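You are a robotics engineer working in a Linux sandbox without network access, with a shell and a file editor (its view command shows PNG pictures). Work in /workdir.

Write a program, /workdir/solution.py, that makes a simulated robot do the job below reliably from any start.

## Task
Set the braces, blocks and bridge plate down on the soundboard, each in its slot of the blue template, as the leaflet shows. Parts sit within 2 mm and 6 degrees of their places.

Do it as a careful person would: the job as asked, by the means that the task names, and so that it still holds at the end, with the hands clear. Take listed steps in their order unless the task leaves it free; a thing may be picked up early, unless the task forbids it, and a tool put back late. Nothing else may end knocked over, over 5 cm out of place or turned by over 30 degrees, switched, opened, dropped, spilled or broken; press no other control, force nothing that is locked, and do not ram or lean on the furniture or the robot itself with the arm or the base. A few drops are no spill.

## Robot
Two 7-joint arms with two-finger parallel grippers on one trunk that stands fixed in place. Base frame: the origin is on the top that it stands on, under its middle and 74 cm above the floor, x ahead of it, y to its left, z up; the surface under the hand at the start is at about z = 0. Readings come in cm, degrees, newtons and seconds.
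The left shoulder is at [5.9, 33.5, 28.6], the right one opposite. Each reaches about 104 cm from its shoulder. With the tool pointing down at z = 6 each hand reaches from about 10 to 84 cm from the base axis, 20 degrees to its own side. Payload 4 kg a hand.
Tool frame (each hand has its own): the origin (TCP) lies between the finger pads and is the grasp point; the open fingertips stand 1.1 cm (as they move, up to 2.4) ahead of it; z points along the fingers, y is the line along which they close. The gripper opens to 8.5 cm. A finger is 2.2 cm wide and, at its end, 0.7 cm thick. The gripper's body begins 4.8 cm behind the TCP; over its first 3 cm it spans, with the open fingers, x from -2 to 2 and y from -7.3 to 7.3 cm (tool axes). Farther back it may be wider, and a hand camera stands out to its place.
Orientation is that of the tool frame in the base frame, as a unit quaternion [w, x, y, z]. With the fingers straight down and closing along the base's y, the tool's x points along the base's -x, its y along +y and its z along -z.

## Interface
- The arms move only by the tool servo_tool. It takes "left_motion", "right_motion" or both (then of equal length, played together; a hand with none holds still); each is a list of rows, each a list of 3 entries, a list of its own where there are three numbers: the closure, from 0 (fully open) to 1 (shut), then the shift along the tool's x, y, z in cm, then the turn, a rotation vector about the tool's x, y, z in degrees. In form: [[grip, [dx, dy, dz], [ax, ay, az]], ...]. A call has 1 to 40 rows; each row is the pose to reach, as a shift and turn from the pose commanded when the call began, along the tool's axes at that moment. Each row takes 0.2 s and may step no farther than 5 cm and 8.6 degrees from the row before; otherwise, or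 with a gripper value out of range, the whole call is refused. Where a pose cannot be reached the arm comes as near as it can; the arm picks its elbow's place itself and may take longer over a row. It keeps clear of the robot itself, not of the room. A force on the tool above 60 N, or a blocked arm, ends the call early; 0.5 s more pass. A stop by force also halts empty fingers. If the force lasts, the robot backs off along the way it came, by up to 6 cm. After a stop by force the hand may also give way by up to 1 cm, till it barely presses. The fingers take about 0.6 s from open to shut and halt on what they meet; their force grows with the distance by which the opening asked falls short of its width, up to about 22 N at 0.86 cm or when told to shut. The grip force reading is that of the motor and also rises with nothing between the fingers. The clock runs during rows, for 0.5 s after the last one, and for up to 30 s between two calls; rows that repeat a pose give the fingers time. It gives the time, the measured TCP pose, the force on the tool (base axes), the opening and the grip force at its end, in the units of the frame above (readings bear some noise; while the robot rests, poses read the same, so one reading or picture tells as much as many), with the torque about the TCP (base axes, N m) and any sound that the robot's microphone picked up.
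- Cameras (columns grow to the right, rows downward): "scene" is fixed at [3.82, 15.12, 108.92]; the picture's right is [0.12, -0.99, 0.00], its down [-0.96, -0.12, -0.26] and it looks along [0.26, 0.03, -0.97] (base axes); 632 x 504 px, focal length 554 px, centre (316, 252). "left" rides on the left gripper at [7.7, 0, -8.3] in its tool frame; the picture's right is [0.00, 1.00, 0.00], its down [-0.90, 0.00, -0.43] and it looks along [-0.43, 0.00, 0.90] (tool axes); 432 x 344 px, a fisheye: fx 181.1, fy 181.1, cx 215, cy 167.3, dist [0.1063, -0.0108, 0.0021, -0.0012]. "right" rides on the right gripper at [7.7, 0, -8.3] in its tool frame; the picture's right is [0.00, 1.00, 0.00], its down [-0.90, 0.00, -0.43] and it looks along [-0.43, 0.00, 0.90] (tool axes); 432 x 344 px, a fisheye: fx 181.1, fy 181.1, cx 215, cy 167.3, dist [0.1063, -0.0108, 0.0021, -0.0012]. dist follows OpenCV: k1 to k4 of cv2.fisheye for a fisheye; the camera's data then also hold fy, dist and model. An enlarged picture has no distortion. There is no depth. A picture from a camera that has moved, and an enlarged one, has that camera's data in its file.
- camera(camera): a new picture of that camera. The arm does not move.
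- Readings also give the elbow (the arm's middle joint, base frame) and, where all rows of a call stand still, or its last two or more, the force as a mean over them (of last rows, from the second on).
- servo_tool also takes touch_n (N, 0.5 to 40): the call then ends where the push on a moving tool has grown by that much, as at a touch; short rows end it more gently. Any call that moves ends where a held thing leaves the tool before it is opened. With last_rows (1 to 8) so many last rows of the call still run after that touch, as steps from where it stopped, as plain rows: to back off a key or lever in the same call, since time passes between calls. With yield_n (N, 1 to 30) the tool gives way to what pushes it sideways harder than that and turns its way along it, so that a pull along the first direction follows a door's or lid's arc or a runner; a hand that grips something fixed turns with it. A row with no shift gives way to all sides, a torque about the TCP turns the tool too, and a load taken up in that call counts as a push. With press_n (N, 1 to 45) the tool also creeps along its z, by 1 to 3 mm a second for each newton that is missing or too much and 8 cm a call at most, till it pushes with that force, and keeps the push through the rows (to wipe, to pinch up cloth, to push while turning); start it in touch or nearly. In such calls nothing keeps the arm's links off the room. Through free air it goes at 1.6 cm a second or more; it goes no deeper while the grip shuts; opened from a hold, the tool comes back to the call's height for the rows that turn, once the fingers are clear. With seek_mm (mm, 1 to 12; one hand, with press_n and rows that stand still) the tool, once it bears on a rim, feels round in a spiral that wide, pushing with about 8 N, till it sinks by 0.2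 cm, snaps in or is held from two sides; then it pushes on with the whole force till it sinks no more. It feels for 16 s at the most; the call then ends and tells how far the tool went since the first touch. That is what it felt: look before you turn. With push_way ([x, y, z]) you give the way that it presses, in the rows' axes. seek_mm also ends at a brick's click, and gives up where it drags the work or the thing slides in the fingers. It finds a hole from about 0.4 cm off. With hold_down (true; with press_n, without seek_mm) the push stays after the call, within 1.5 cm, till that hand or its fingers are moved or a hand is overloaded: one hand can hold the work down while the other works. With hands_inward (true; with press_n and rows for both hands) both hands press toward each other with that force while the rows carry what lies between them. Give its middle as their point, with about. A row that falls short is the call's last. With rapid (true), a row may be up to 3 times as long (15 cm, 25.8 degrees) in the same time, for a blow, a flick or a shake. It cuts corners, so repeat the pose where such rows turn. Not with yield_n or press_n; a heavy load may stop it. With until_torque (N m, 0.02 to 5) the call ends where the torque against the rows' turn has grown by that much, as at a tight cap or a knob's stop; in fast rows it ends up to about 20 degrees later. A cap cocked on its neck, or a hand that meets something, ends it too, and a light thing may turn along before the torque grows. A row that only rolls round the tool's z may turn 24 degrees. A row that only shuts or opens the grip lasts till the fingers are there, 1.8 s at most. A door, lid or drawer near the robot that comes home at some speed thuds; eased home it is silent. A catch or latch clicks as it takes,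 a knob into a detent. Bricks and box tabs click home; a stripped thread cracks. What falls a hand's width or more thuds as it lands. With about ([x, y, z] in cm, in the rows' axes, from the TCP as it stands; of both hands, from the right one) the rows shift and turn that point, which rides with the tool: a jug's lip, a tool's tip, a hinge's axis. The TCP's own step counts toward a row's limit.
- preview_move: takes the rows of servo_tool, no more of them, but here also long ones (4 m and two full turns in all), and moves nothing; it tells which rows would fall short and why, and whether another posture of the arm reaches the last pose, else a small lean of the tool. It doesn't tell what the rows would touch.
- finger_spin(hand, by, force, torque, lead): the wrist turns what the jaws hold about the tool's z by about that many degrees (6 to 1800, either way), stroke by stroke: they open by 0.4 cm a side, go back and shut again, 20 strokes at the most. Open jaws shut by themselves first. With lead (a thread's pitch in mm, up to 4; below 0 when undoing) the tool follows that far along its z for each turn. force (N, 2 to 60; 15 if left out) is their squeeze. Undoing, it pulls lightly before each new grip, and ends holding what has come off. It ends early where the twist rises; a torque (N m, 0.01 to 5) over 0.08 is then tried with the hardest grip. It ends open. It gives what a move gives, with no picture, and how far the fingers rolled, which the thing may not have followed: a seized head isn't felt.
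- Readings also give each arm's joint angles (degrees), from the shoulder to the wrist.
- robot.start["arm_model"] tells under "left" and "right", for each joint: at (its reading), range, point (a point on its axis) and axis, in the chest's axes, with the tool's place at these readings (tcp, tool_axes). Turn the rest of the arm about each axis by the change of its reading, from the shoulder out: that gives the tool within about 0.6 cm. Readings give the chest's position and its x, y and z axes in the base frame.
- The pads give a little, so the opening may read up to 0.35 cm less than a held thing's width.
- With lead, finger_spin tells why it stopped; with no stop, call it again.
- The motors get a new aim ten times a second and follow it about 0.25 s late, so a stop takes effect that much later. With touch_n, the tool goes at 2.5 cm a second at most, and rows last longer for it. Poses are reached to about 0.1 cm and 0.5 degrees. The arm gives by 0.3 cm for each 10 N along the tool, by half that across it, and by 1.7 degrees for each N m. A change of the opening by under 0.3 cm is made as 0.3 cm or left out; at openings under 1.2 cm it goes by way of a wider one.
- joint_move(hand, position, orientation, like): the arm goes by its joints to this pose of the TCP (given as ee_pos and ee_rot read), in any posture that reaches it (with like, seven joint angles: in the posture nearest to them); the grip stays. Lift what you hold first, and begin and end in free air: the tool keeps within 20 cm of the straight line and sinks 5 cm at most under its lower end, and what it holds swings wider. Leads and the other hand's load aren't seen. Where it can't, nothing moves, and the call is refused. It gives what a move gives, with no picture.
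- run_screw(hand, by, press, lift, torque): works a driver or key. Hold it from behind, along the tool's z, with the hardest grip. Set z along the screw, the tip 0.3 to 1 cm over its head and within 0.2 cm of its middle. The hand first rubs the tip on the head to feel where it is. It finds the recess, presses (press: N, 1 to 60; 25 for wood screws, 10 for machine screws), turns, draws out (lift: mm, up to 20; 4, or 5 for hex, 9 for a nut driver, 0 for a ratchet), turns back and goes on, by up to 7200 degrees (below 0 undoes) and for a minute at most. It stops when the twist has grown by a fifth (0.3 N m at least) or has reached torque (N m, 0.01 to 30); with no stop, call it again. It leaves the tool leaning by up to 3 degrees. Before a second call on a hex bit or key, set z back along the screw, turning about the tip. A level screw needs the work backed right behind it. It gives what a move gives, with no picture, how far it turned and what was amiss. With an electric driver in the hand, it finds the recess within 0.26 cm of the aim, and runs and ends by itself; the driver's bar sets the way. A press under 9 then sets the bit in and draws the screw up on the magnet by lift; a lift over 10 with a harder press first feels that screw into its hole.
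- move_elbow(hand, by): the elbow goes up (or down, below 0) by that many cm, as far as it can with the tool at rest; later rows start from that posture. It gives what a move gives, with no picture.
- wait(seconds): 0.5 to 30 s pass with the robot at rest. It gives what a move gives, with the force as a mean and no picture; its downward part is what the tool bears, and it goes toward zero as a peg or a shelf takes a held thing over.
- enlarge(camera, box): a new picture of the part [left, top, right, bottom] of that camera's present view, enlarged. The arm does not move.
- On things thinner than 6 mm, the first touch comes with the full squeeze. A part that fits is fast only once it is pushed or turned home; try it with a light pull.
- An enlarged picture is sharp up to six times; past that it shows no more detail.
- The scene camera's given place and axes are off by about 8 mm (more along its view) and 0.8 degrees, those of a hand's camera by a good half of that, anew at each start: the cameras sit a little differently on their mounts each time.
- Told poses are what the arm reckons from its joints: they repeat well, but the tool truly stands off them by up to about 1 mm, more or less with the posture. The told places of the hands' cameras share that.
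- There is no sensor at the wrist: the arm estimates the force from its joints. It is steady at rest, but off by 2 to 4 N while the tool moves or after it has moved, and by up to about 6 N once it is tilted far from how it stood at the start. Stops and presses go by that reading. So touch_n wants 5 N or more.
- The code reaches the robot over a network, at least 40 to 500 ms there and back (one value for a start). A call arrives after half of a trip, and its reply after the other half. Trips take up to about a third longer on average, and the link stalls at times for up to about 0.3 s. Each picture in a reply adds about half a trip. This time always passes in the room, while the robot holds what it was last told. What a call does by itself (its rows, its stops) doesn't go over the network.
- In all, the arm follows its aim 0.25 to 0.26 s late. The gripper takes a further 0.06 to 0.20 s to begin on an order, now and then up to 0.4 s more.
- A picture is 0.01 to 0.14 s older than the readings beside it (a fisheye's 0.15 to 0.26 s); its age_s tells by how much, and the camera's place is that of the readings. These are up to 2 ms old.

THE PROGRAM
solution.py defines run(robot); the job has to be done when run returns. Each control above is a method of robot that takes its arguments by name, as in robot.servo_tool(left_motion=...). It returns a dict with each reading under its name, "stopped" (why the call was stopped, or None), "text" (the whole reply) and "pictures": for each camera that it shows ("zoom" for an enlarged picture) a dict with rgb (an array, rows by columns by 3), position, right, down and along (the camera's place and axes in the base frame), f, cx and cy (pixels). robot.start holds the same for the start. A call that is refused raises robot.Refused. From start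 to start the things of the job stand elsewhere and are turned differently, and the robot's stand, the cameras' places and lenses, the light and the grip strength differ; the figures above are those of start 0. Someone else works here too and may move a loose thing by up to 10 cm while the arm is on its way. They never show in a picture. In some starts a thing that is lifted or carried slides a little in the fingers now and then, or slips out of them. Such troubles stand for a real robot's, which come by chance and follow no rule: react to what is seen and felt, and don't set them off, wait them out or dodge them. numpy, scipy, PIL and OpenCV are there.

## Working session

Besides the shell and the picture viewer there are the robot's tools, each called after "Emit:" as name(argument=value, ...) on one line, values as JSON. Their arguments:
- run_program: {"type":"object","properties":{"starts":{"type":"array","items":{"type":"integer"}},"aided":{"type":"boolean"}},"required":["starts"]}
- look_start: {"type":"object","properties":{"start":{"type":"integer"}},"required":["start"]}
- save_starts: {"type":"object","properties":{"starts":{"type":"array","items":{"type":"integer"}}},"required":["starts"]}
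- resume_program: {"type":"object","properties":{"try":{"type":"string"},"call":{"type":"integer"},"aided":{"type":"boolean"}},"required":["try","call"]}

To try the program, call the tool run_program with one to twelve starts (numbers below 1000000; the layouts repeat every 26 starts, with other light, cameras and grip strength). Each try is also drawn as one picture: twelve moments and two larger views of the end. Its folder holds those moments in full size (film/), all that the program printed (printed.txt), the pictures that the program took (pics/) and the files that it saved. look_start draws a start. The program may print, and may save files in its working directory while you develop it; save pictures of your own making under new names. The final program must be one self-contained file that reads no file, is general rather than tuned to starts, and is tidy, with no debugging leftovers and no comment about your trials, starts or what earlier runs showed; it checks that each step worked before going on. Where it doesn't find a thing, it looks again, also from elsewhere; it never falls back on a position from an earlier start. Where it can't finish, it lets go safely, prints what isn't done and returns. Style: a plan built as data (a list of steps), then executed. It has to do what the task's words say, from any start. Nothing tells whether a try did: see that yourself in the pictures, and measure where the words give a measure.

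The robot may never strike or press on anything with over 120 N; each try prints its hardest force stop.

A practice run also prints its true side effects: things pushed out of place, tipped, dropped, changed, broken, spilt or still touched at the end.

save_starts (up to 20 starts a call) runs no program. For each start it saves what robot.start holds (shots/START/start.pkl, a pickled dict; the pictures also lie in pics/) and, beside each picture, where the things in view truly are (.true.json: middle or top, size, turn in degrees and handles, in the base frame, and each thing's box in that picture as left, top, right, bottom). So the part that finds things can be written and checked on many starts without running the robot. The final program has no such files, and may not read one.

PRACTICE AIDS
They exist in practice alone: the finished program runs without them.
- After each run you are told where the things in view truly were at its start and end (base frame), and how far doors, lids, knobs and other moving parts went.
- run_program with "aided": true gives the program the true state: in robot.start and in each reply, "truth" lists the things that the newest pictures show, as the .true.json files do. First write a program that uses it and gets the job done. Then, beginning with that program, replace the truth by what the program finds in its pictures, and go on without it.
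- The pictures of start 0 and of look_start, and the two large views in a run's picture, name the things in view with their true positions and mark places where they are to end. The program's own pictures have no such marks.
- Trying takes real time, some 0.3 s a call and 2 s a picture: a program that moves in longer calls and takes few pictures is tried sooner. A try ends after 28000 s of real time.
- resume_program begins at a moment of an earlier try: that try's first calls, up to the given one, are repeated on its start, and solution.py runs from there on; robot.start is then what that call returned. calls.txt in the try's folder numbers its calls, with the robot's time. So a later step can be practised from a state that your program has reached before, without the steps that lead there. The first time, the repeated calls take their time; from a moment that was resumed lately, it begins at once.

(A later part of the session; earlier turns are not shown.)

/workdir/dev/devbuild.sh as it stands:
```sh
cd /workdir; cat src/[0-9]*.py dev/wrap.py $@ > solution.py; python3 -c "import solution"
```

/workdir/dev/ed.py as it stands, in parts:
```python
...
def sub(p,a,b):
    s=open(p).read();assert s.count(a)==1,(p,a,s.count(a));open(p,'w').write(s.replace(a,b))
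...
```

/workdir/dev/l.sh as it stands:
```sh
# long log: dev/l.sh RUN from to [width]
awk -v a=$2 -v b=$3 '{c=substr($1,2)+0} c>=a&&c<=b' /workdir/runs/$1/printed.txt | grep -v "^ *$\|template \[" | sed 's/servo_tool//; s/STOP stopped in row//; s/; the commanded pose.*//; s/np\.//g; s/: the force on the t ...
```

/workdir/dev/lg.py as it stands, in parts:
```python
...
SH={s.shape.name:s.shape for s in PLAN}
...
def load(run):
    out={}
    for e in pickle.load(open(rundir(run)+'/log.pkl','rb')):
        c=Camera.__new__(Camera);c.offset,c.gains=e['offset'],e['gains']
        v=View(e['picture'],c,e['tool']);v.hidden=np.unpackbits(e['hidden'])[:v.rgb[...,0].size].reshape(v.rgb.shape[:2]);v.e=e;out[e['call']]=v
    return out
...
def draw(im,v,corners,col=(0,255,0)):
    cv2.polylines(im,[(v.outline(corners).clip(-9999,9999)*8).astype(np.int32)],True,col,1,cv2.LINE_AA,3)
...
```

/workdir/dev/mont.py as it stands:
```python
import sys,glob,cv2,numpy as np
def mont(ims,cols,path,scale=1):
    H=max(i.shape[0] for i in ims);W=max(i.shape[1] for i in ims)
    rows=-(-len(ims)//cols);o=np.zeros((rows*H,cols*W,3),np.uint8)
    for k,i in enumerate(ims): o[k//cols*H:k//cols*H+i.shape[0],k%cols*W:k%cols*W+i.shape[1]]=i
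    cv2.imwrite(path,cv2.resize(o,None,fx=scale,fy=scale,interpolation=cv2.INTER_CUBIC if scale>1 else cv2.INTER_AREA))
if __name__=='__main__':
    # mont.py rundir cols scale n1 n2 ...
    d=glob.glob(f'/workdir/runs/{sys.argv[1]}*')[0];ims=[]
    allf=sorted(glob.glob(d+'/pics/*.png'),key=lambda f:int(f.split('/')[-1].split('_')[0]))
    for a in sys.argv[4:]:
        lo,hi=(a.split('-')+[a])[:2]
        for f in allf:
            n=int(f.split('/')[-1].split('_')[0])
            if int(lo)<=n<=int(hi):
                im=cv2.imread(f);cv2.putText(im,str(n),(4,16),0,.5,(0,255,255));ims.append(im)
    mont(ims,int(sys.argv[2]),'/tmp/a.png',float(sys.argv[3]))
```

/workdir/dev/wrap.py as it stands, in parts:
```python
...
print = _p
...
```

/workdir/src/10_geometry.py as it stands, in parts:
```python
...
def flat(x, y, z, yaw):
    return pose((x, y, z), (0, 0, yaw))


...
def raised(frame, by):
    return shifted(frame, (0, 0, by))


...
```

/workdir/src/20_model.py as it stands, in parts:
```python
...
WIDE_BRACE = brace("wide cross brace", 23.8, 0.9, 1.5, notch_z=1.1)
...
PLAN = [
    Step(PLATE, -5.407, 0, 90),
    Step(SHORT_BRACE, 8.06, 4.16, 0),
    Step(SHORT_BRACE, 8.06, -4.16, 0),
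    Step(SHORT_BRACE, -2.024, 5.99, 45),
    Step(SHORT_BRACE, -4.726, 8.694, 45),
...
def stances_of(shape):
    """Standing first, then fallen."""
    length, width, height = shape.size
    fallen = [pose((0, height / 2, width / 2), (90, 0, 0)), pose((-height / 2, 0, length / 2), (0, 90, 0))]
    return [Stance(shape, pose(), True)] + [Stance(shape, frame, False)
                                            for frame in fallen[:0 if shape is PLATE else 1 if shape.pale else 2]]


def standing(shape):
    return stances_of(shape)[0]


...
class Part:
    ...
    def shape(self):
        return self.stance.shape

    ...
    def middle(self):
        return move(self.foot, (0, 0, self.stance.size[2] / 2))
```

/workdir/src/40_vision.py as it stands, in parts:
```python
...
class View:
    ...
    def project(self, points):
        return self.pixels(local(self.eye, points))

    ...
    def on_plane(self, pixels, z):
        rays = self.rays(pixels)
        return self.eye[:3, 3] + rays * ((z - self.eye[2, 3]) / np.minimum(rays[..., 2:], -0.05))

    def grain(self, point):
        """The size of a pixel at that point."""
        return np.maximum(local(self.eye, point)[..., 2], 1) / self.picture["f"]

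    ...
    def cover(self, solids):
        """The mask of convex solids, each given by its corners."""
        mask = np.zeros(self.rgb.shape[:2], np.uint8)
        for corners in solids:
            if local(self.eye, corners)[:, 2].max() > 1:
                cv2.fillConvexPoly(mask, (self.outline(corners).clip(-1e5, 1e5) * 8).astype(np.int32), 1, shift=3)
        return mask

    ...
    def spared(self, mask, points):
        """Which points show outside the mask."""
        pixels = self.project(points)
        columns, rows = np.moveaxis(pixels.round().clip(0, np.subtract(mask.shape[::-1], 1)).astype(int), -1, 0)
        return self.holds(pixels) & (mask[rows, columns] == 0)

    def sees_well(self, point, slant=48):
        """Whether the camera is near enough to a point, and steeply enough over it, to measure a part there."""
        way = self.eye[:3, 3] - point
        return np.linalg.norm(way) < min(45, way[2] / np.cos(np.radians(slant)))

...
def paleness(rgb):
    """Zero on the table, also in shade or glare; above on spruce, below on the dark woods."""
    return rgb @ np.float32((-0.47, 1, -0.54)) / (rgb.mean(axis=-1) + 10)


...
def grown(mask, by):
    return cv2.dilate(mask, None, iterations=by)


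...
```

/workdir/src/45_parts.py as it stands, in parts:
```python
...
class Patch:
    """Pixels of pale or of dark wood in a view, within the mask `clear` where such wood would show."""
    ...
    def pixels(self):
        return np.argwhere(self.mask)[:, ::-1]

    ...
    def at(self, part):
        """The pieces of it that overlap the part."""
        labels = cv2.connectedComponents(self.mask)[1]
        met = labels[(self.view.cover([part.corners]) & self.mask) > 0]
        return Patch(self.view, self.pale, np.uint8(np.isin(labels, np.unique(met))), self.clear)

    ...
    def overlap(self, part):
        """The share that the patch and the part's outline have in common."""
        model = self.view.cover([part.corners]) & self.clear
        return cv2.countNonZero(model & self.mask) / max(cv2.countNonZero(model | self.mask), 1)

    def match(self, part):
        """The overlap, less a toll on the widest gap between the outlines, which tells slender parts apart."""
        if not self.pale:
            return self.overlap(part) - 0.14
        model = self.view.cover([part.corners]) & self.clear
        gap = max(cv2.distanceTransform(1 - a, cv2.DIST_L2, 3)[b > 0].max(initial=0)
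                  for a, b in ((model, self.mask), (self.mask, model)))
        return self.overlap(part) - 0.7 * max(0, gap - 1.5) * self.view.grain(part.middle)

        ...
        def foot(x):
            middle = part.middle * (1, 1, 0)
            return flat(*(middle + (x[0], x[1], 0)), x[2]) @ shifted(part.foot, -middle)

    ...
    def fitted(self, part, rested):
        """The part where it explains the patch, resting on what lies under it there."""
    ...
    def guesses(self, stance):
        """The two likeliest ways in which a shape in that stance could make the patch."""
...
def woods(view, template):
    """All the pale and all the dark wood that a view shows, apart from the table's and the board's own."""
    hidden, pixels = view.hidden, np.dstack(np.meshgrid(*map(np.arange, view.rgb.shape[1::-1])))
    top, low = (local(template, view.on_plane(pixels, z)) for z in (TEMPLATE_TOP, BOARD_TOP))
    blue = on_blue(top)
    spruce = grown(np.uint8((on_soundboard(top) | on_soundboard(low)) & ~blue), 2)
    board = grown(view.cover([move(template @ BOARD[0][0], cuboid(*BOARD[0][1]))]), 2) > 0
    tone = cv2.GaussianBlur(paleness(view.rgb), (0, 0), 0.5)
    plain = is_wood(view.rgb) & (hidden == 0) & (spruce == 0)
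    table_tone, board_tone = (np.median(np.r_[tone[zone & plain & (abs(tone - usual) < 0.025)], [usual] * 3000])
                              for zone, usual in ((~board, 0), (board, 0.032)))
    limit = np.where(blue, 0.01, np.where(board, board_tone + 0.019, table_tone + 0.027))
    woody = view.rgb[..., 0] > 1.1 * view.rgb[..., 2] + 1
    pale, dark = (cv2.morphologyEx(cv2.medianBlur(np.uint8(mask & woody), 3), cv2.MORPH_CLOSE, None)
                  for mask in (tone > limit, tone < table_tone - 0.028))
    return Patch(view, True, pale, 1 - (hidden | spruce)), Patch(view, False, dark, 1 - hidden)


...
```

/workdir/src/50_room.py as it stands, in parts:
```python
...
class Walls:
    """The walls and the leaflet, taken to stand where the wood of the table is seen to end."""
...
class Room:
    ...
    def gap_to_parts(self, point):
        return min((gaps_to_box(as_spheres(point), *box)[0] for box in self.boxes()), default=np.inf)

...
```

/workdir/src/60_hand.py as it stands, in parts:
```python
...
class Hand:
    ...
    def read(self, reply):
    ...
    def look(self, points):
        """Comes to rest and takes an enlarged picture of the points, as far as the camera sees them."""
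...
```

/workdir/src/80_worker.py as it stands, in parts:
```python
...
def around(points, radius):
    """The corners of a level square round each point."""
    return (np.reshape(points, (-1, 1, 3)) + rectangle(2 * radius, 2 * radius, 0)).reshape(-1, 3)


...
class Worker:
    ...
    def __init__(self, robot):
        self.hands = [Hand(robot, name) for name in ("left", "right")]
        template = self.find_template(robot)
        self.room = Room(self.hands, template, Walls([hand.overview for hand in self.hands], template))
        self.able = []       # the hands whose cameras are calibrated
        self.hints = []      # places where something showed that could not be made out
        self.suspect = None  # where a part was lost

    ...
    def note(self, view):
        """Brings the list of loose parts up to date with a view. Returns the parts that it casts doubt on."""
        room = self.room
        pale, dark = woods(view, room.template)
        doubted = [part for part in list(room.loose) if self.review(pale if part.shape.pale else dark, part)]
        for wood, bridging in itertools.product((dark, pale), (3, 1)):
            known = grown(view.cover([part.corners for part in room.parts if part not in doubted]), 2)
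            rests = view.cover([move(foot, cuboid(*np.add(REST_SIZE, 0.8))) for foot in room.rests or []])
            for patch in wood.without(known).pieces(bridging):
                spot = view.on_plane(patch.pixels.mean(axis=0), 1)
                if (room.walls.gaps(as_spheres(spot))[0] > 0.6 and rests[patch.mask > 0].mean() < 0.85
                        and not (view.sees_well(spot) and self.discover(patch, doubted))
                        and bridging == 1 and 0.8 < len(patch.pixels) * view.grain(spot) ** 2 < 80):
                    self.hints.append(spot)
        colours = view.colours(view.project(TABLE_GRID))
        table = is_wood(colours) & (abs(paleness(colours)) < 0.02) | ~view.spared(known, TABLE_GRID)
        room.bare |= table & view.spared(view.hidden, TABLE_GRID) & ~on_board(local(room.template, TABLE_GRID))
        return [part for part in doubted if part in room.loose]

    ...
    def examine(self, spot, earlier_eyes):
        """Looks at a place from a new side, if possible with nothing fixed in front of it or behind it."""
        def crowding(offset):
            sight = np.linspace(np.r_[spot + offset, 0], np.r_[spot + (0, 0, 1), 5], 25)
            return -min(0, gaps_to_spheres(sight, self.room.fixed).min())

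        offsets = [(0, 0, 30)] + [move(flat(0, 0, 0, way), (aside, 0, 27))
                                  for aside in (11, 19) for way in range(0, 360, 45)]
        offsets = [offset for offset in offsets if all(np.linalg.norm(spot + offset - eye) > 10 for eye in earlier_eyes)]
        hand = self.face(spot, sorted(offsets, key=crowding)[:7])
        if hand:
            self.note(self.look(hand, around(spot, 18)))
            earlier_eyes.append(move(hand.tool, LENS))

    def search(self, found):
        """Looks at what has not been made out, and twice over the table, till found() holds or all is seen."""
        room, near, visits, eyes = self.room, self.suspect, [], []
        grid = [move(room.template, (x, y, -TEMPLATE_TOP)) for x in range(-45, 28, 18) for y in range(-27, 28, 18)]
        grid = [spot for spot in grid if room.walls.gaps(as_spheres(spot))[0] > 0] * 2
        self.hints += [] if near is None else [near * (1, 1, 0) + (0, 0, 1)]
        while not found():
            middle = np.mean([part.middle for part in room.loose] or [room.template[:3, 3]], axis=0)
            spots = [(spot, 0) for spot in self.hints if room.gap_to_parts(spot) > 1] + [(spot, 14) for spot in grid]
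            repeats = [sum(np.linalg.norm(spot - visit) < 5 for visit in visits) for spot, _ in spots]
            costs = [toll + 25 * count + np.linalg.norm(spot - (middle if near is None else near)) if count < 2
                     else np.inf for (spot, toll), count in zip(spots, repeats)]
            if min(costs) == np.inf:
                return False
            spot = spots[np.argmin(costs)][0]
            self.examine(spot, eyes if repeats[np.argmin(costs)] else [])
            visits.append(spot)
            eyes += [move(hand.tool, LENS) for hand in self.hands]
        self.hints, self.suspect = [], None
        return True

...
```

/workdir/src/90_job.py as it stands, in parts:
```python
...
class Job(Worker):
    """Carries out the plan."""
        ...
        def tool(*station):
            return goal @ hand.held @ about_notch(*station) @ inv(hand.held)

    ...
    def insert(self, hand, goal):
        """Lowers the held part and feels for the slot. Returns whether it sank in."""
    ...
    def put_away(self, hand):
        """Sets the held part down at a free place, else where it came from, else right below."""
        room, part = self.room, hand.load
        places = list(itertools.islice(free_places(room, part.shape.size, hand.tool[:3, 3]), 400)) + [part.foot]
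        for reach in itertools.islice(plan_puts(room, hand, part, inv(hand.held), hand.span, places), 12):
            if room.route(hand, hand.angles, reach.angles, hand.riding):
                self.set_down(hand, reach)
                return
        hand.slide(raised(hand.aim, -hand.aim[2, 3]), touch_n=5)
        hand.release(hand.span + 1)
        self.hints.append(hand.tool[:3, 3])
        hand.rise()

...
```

View /tmp/a.png

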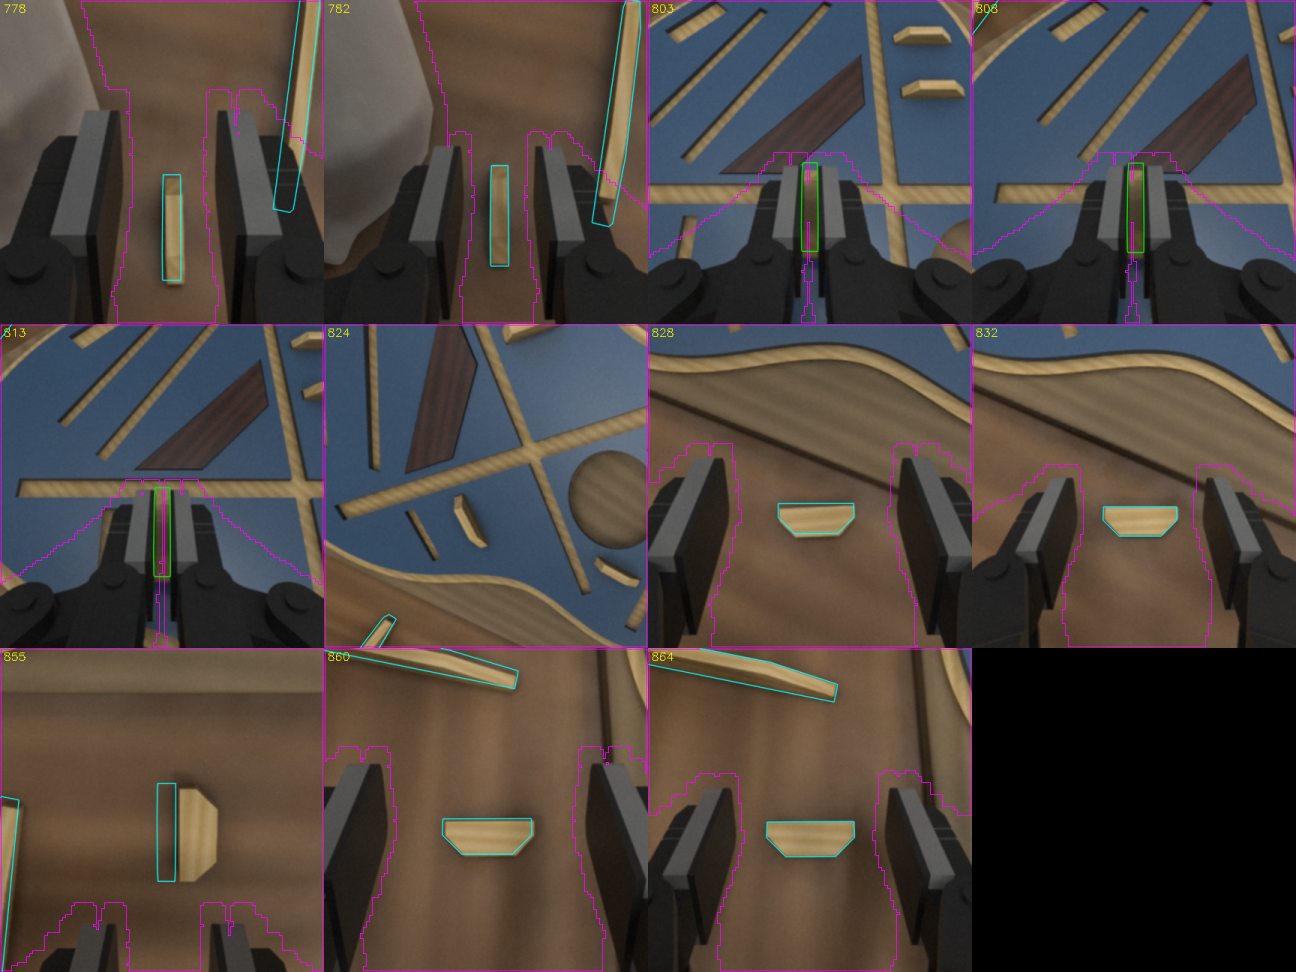

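```bash
cd /workdir; sh dev/l.sh 025_start15 0 510 100 | awk 'NR<=12 || NR%12==0'; cat dev/t_note.py; python3 dev/lg.py 025_start15 4 0.75 34-70
```

```text
[16 15s] calibrated right True [ 0.37 -0.2   0.43] [-0.33 -0.11  0.26] [35.81 -1.15  1.85] -90.1 3
[31 28s] calibrated left True [0.14 0.35 1.13] [ 0.05 -0.08  0.1 ] [35.78 -1.13  1.85] -90.0 4
[34 30s]    examined [24.14  1.44] 4 [10.4, 3.4, 23.8, 10.0, 4.6]
[37 31s]    examined [23.44  8.65] 6 [10.4, 3.4, 23.8, 4.6]
[40 33s]    examined [ 6.2  24.88] 7 [10.4, 3.4, 23.8, 4.6]
[43 35s]    examined [32.67 33.12] 12 [23.8, 4.6]
[46 36s]    examined [26.79 25.87] 12 [23.8, 4.6]
[50 42s]    examined [20.37 45.6 ] 13 [23.8]
[53 43s]    examined [34.99 47.37] 13 [23.8]
[56 45s]    examined [43.52 15.45] 13 [23.8]
[59 47s]    examined [34.27 16.58] 13 [23.8]
[62 49s]    examined [40.89 48.88] 13 [23.8]
[110 78s]    examined [45.72 -5.56] 13 [23.8]
[148 102s]    examined [39.98 48.69] 13 [23.8]
[195 130s]    examined [46.03 49.99] 13 [23.8]
[235 156s]    examined [51.81 51.01] 13 [23.8]
[287 192s]    examined [-7.85 11.62] 14 [23.8]
[336 229s]    examined [ 43.19 -41.85] 14 [23.8]
[362 250s]    examined [ 39.29 -49.69] 14 [23.8]
[414 291s]    examined [ 65.58 -12.47] 14 [23.8]
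[435 307s]    examined [ 35.6  -59.31] 14 [23.8]
[475 334s]    examined [ -7.11 -37.31] 14 [23.8]
[500 353s]    examined [-11.35 -62.72] 14 [23.8]
exec(open('/workdir/dev/lg.py').read().split("if __name__")[0])
import time
TR=pickle.load(open('/workdir/dev/truth.pkl','rb'))
run=sys.argv[1];V=load(run);s=int(rundir(run).split('start')[-1])%26
first,snaps=pickle.load(open(rundir(run)+'/snaps.pkl','rb'))
class R:pass
r=R();r.start=first;job=Job(r);room=job.room;room.template=list(snaps.values())[0]['template'];room.walls=Walls([h.overview for h in job.hands],room.template)
last={e.e['hand']:e.camera.offset for e in V.values()}
def label(p,truth):
    t=min(truth,key=lambda t:np.linalg.norm(np.array(t['centre'][:2])-p.middle[:2]));return '%s%s %s z%.1f | %s %.2f'%(p.shape.name,'' if p.stance.standing else ' FALLEN',p.middle[:2],p.foot[2,3],'ok' if t['name'].replace('slim','wide')==p.shape.name else 'WRONG '+t['name'],np.linalg.norm(np.array(t['centre'][:2])-p.middle[:2]))
for c,v in V.items():
    if c>int(sys.argv[2]):break
    v.camera.offset=last[v.e['hand']];v.hidden[[0,-1]]=v.hidden[:,[0,-1]]=1
    room.seated={PLAN[k]:Part(standing(PLAN[k].shape),room.template@PLAN[k].seat) for k in v.e['seated']}
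    if v.e['load']: continue
    old=list(room.loose);job.hints=[];t=time.time();d=job.note(v);truth=(v.e['truth'] or [])+TR[s]
    out=['+'+label(p,truth) for p in room.loose if p not in old]+['-'+label(p,truth) for p in old if p not in room.loose]+['?'+label(p,truth) for p in d]
    if out or len(sys.argv)>3: print(c,v.eye[:3,3].round(),len(room.loose),'%.1fs'%(time.time()-t),'; '.join(out),'hints',[h[:2].round().tolist() for h in job.hints])
```

View /tmp/a.png

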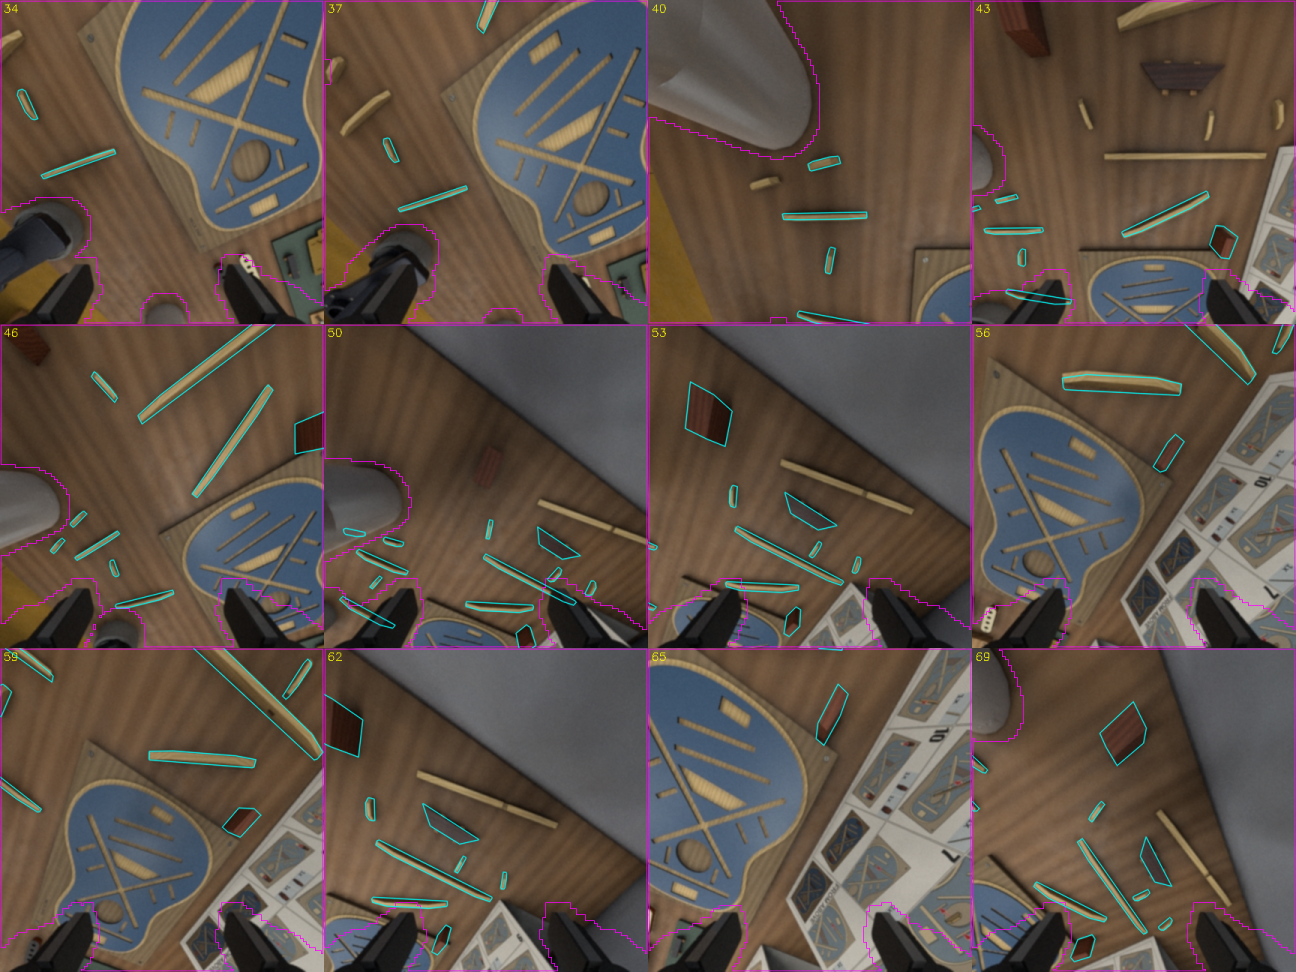

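```bash
cd /workdir; cat > /tmp/m1.py <<'E'
import sys; sys.path.insert(0,'dev')
from lg import *
V=load('025_start15');ims=[]
for k in (53,62,69):
    v=V[k];pale,dark=woods(v,v.e['template'])
    t=[o for o in v.e['truth'] if 'wide' in o['name']][0]
    p=Part(standing(WIDE_BRACE),flat(*t['centre'][:2],0,t['yaw']))
    px=v.project(p.corners);lo=np.maximum(px.min(0)-25,0).astype(int);hi=(px.max(0)+25).astype(int)
    side=max(hi-lo);cr=lambda a:cv2.resize(a[lo[1]:lo[1]+side,lo[0]:lo[0]+side],(430,430),interpolation=cv2.INTER_NEAREST)
    im=(v.rgb*1.6).clip(0,255).astype(np.uint8)[...,::-1].copy()
    tone=cv2.GaussianBlur(paleness(v.rgb),(0,0),.5)
    raw=cv2.GaussianBlur(v.rgb@np.float32((-0.47,1,-0.54)),(0,0),.5)
    m=cv2.cvtColor(pale.mask*120,cv2.COLOR_GRAY2BGR);draw(m,v,p.corners)
    ims+=[cr(im),cr(cv2.cvtColor((tone*1500+100).clip(0,255).astype(np.uint8),cv2.COLOR_GRAY2BGR)),cr(m)]
    pa=pale.at(p)
    for st in stances_of(WIDE_BRACE):
        for g in pa.guesses(st):
            f=pa.fitted(g,lambda q:replace(q,foot=raised(q.foot,-q.foot[2,3])));print(k,st.standing,'%.2f %.2f'%(pa.overlap(f),pa.match(f)),v.grain(p.middle))
mont(ims,3,'/tmp/a.png',1.0)
E
timeout 200 python3 /tmp/m1.py
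```

```text
53 True 0.75 0.56 0.12317531883890728
53 True 0.75 0.56 0.12317531883890728
53 False 0.81 0.46 0.12317531883890728
53 False 0.85 0.49 0.12317531883890728
62 True 0.75 0.65 0.11998051725435693
62 True 0.75 0.65 0.11998051725435693
62 False 0.80 0.49 0.11998051725435693
62 False 0.82 0.52 0.11998051725435693
69 True 0.74 0.53 0.1360319467150819
69 True 0.74 0.53 0.1360319467150819
69 False 0.83 0.45 0.1360319467150819
69 False 0.87 0.60 0.1360319467150819
```

View /tmp/a.png

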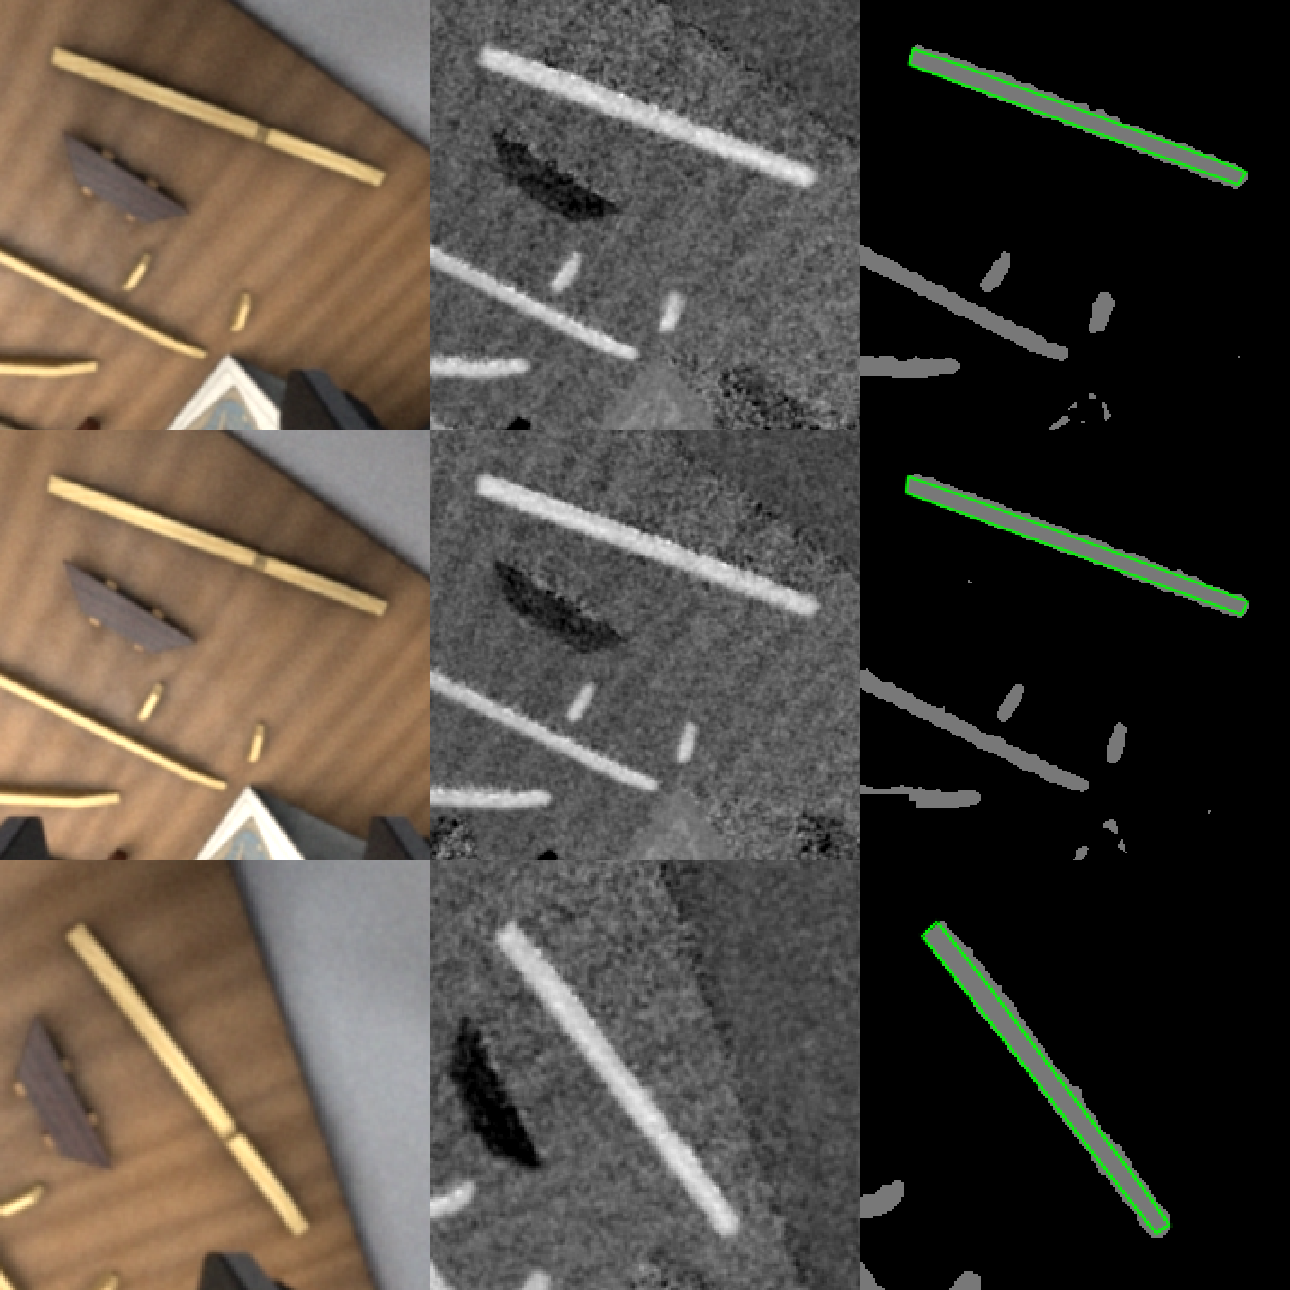

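```bash
cd /workdir; ls runs | tr '\n' ' '; cat > dev/t_rec.py <<'E'
# usage: t_rec.py [patchfile] -- discovery from scratch in logged views
exec(open('/workdir/dev/lg.py').read().split("if __name__")[0])
import os,multiprocessing as mp
cv2.setNumThreads(1)
if len(sys.argv)>1 and sys.argv[1].endswith('.py'): exec(open(sys.argv[1]).read())
RUNS=os.environ.get('RUNS','016 017 025').split();STEP=int(os.environ.get('STEP',1))
def one(d):
    run=d.split('/')[-1];V=load(run)
    first,snaps=pickle.load(open(d+'/snaps.pkl','rb'))
    class R:pass
    r=R();r.start=first;job=Job(r);room=job.room;room.template=list(snaps.values())[0]['template'];room.walls=Walls([h.overview for h in job.hands],room.template)
    last={e.e['hand']:e.camera.offset for e in V.values()}
    n=Counter();errs=[];wrong=[];missed=[]
    vs=[(c,v) for c,v in V.items() if not v.e['load'] and v.e['truth']]
    wide=[x for x in vs if x[1].picture['f']<450][:22];vs=wide+[x for x in vs if x[1].picture['f']>=450][::5][:12]
    for c,v in vs[::STEP]:
        v.camera.offset=last[v.e['hand']];v.hidden[[0,-1]]=v.hidden[:,[0,-1]]=1
        room.seated={PLAN[k]:Part(standing(PLAN[k].shape),room.template@PLAN[k].seat) for k in v.e['seated']}
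        room.loose=[];room.rests=v.e['rests'] if not 0 in v.e['seated'] and 0 else (v.e['rests'] if 0 in v.e['seated'] else None);job.note(v)
        T=[t for t in v.e['truth'] if t['name'] in SH and t['foot_top_z'][0]<1];got=set()
        for p in room.loose:
            t=min(T,key=lambda t:np.linalg.norm(np.array(t['centre'][:2])-p.middle[:2]),default=None);e=t and np.linalg.norm(np.array(t['centre'][:2])-p.middle[:2])
            if t and t['name'].replace('slim','wide')==p.shape.name and e<1 and p.stance.standing==(t['tilt']<30): n['ok']+=1;errs.append(e);got.add(id(t))
            else: n['wrong']+=1;wrong.append((c,p.shape.name,'' if p.stance.standing else 'F',p.middle[:2].round().tolist(),t and t['name'],t and round(e,1)))
        for t in T:
            sh=SH[t['name']];p=Part(standing(sh),flat(*t['centre'][:2],t['foot_top_z'][0],t['yaw']+90*(not sh.pale)))
            if id(t) not in got and v.sees_well(p.middle) and v.spared(grown(v.hidden,8),np.vstack([p.corners,p.middle])).all(): n['miss']+=1;missed.append((c,t['name'][:7]))
    return run,n,np.mean(errs),wrong,missed
ds=[d for r in RUNS for d in sorted(glob.glob(f'/workdir/runs/{r}*')) if os.path.exists(d+'/log.pkl')]
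tot=Counter()
for run,n,e,w,m in mp.Pool(2).map(one,ds,1):
    tot+=n
    if os.environ.get('V'): print(run,dict(n),'%.2f'%e,w,m if os.environ['V']=='2' else '')
print(dict(tot))
E
time V=1 timeout 550 python3 dev/t_rec.py
```

```text
002_start1 004_start0 005_start0 006_start0 007_start0 008_start0 009_start3 010_start0 010_start2 010_start3 011_start0 012_start0 013_start0 014_start0 015_start0 015_start1 015_start3 015_start5 016_start0 016_start2 016_start3 016_start4 017_start15 017_start2 017_start6 017_start7 017_start8 017_start9 018_start7 018_start9 019_start7 020_start7 020_start9 021_start7 021_start9 022_start7 023_start7 023_start9 024_start15 024_start3 024_start7 024_start9 025_start15 025_start2 025_start3 025_start7 016_start0 {'ok': 98, 'miss': 6} 0.10 [] 
016_start3 {'ok': 77, 'miss': 11, 'wrong': 2} 0.14 [(67, 'short brace', 'F', [57.0, 33.0], 'short brace', np.float64(0.3)), (67, 'short brace', 'F', [56.0, 37.0], 'short brace', np.float64(0.1))] 
016_start4 {'ok': 50, 'miss': 1} 0.16 [] 
017_start15 {'ok': 69, 'miss': 12, 'wrong': 2} 0.15 [(37, 'short brace', 'F', [11.0, 16.0], 'short brace', np.float64(0.3)), (40, 'short brace', '', [7.0, 8.0], 'long tone bar', np.float64(4.8))] 
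017_start2 {'ok': 83, 'miss': 2} 0.17 [] 
017_start6 {'ok': 47, 'miss': 6} 0.11 [] 
017_start7 {'ok': 49, 'miss': 2, 'wrong': 1} 0.11 [(178, 'short brace', '', [45.0, -4.0], 'transverse bar', np.float64(23.3))] 
017_start8 {'ok': 72, 'miss': 4} 0.09 [] 
017_start9 {'ok': 56, 'miss': 1} 0.14 [] 
025_start15 {'ok': 72, 'miss': 8} 0.13 [] 
025_start2 {'ok': 76, 'miss': 6} 0.16 [] 
025_start3 {'ok': 71, 'miss': 7} 0.15 [] 
025_start7 {'ok': 44} 0.11 [] 
{'ok': 864, 'miss': 66, 'wrong': 5}
real	0m46.977s
user	1m29.605s
sys	0m1.497s
```

```bash
cd /workdir; cat > /tmp/p1.py <<'E'
K=float(os.environ.get('K',0.4));RAD=int(os.environ.get('RAD',2));NTH=int(os.environ.get('NTH',1));TOLL=float(os.environ.get('TOLL',0.7));ER=int(os.environ.get('ER',2))
_w=woods
def woods(view,template):
    pale,dark=_w(view,template)
    if K:
        raw=cv2.GaussianBlur(paleness(view.rgb)*(view.rgb.mean(axis=-1)+10),(0,0),0.6)
        peak=cv2.dilate(raw,cv2.getStructuringElement(cv2.MORPH_ELLIPSE,(2*RAD+1,)*2))
        core=cv2.erode(pale.mask|(1-pale.clear),cv2.getStructuringElement(cv2.MORPH_ELLIPSE,(2*ER+1,)*2))
        m=cv2.medianBlur(np.uint8(pale.mask&(core|(raw>K*peak))),3)
        pale=Patch(view,True,m,pale.clear)
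    return pale,dark
def match(self, part):
    if not self.pale:
        return self.overlap(part) - 0.14
    model = self.view.cover([part.corners]) & self.clear
    g=np.sort(np.concatenate([cv2.distanceTransform(1 - a, cv2.DIST_L2, 3)[b > 0] for a, b in ((model, self.mask), (self.mask, model))]+[np.zeros(50)]))
    return self.overlap(part) - TOLL * max(0, g[-NTH] - 1.5) * self.view.grain(part.middle)
Patch.match=match
E
for e in "K=0.4 RAD=2" "K=0.4 RAD=3" "K=0.3 RAD=3" "K=0.5 RAD=2" "K=0 NTH=6" "K=0.4 RAD=3 NTH=6" "K=0.3 RAD=3 NTH=6 TOLL=0.9"; do echo -n "$e: "; env $e timeout 200 python3 dev/t_rec.py /tmp/p1.py; done
```

```text
K=0.4 RAD=2: {'ok': 774, 'miss': 151}
K=0.4 RAD=3: {'ok': 639, 'miss': 266}
K=0.3 RAD=3: {'ok': 830, 'miss': 99}
K=0.5 RAD=2: {'ok': 517, 'miss': 377}
K=0 NTH=6: {'ok': 893, 'miss': 43, 'wrong': 4}
K=0.4 RAD=3 NTH=6: {'ok': 711, 'miss': 206}
K=0.3 RAD=3 NTH=6 TOLL=0.9: {'ok': 859, 'miss': 74}
```

```bash
cd /workdir; for e in "K=0 NTH=12" "K=0.2 RAD=3 NTH=6" "K=0.15 RAD=3 NTH=6" "K=0.2 RAD=3 NTH=12" "K=0.25 RAD=2 NTH=12" "K=0.2 RAD=3 NTH=12 TOLL=1.0"; do echo -n "$e: "; env $e timeout 200 python3 dev/t_rec.py /tmp/p1.py; done
```

```text
K=0 NTH=12: {'ok': 893, 'miss': 43, 'wrong': 4}
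K=0.2 RAD=3 NTH=6: {'ok': 899, 'miss': 40, 'wrong': 2}
K=0.15 RAD=3 NTH=6: {'ok': 894, 'miss': 43, 'wrong': 3}
K=0.2 RAD=3 NTH=12: {'ok': 907, 'miss': 33, 'wrong': 2}
K=0.25 RAD=2 NTH=12: {'ok': 908, 'miss': 31, 'wrong': 3}
K=0.2 RAD=3 NTH=12 TOLL=1.0: {'ok': 901, 'miss': 37, 'wrong': 2}
```

```bash
cd /workdir; V=2 K=0.22 RAD=3 NTH=12 timeout 200 python3 dev/t_rec.py /tmp/p1.py | sed 's/np.float64//g' | cut -c1-330;  for e in "K=0.22 RAD=3 NTH=12 ER=9" "K=0.22 RAD=2 NTH=12 ER=9"  "K=0.26 RAD=2 NTH=12 ER=9"; do echo -n "$e: "; env $e timeout 200 python3 dev/t_rec.py /tmp/p1.py; done
```

```text
016_start0 {'ok': 98, 'miss': 6} 0.10 [] [(53, 'short b'), (53, 'neck bl'), (56, 'slim cr'), (59, 'slim cr'), (59, 'short b'), (62, 'short b')]
016_start3 {'ok': 86, 'wrong': 2, 'miss': 4} 0.15 [(62, 'long tone bar', '', [39.0, 17.0], 'transverse bar', (1.0)), (67, 'short brace', 'F', [56.0, 37.0], 'short brace', (0.2))] [(67, 'short b'), (67, 'short b'), (71, 'long to'), (500, 'short t')]
016_start4 {'ok': 50, 'miss': 1} 0.16 [] [(421, 'short t')]
017_start15 {'ok': 78, 'miss': 4} 0.15 [] [(25, 'tail bl'), (59, 'bridge '), (62, 'bridge '), (74, 'short b')]
017_start2 {'ok': 83, 'miss': 2} 0.18 [] [(29, 'neck bl'), (63, 'short t')]
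017_start6 {'ok': 53, 'miss': 2} 0.12 [] [(8, 'transve'), (23, 'long to')]
017_start7 {'ok': 49, 'miss': 2, 'wrong': 1} 0.10 [(178, 'short brace', '', [45.0, -4.0], 'transverse bar', (23.2))] [(23, 'transve'), (38, 'slim cr')]
017_start8 {'ok': 75, 'miss': 3} 0.09 [] [(7, 'neck bl'), (28, 'neck bl'), (46, 'slim cr')]
017_start9 {'ok': 56, 'miss': 1} 0.14 [] [(350, 'neck bl')]
025_start15 {'ok': 81, 'miss': 2} 0.13 [] [(25, 'tail bl'), (62, 'bridge ')]
025_start2 {'ok': 80, 'miss': 2} 0.16 [] [(29, 'neck bl'), (49, 'neck bl')]
025_start3 {'ok': 78, 'miss': 1} 0.17 [] [(264, 'short b')]
025_start7 {'ok': 44} 0.10 [] []
{'ok': 911, 'miss': 30, 'wrong': 3}
K=0.22 RAD=3 NTH=12 ER=9: {'ok': 910, 'miss': 31, 'wrong': 3}
K=0.22 RAD=2 NTH=12 ER=9: {'ok': 900, 'miss': 35, 'wrong': 1}
K=0.26 RAD=2 NTH=12 ER=9: {'ok': 911, 'miss': 30, 'wrong': 2}
```

```bash
cd /workdir; cp -r src /tmp/src_bak5; cat dev/ed.py; python3 - <<'E'
exec(open('/workdir/dev/ed.py').read())
import glob
F=lambda n:glob.glob(f'/workdir/src/{n}_*')[0]
sub(F(45),'''        gap = max(cv2.distanceTransform(1 - a, cv2.DIST_L2, 3)[b > 0].max(initial=0)
                  for a, b in ((model, self.mask), (self.mask, model)))
        return self.overlap(part) - 0.7 * max(0, gap - 1.5) * self.view.grain(part.middle)''','''        gaps = [cv2.distanceTransform(1 - a, cv2.DIST_L2, 3)[b > 0]
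                for a, b in ((model, self.mask), (self.mask, model))]
        gap = np.sort(np.r_[(*gaps, np.zeros(12))])[-12]  # a few stray pixels do not count
        return self.overlap(part) - 0.7 * max(0, gap - 1.5) * self.view.grain(part.middle)''')
sub(F(45),'''    woody = view.rgb[..., 0] > 1.1 * view.rgb[..., 2] + 1
''','''    woody = view.rgb[..., 0] > 1.1 * view.rgb[..., 2] + 1
    glow = tone * (view.rgb.mean(axis=-1) + 10)
    halo = glow < 0.22 * grown(glow, 2)  # of bright spruce, blurred into the shade beside it
''')
sub(F(45),'for mask in (tone > limit, tone','for mask in ((tone > limit) & ~halo, tone')
sub(F(80),'''                    self.hints.append(spot)''','''                    self.hints.append(view.on_plane(patch.pixels[::10], 1))''')
sub(F(80),'''        self.hints = []      # places where something showed that could not be made out''','''        self.hints = []      # the points of each thing that showed but could not be made out''')
sub(F(80),'''            self.note(self.look(hand, around(spot, 18)))
            earlier_eyes''','''            earlier = len(self.hints)
            self.note(self.look(hand, around(spot, 18)))
            for hint in self.hints[earlier:]:
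                if np.linalg.norm(hint - spot, axis=1).min() < 5:
                    self.note(self.look(hand, around(hint, 3)))
            earlier_eyes''')
sub(F(80),'''[near * (1, 1, 0) + (0, 0, 1)]''','''[near * (1, 1, 0) + [(0, 0, 1)]]''')
sub(F(80),'''            spots = [(spot, 0) for spot in self.hints if room.gap_to_parts(spot) > 1] + [(spot, 14) for spot in grid]''','''            hinted = [hint.mean(axis=0) for hint in self.hints]
            spots = [(spot, 0) for spot in hinted if room.gap_to_parts(spot) > 1] + [(spot, 14) for spot in grid]''')
sub(J,'''        self.hints.append(hand.tool[:3, 3])''','''        self.hints.append(hand.tool[None, :3, 3])''')
E
timeout 200 python3 dev/t_rec.py; sh dev/devbuild.sh
```

```text
P='/workdir/src/';J=P+'90_job.py'
def sub(p,a,b):
    s=open(p).read();assert s.count(a)==1,(p,a,s.count(a));open(p,'w').write(s.replace(a,b))
def cut(p,a,b,new):
    s=open(p).read();i=s.index(a);j=s.index(b,i) if b else len(s);open(p,'w').write(s[:i]+new+s[j:])
{'ok': 911, 'miss': 31, 'wrong': 3}
```

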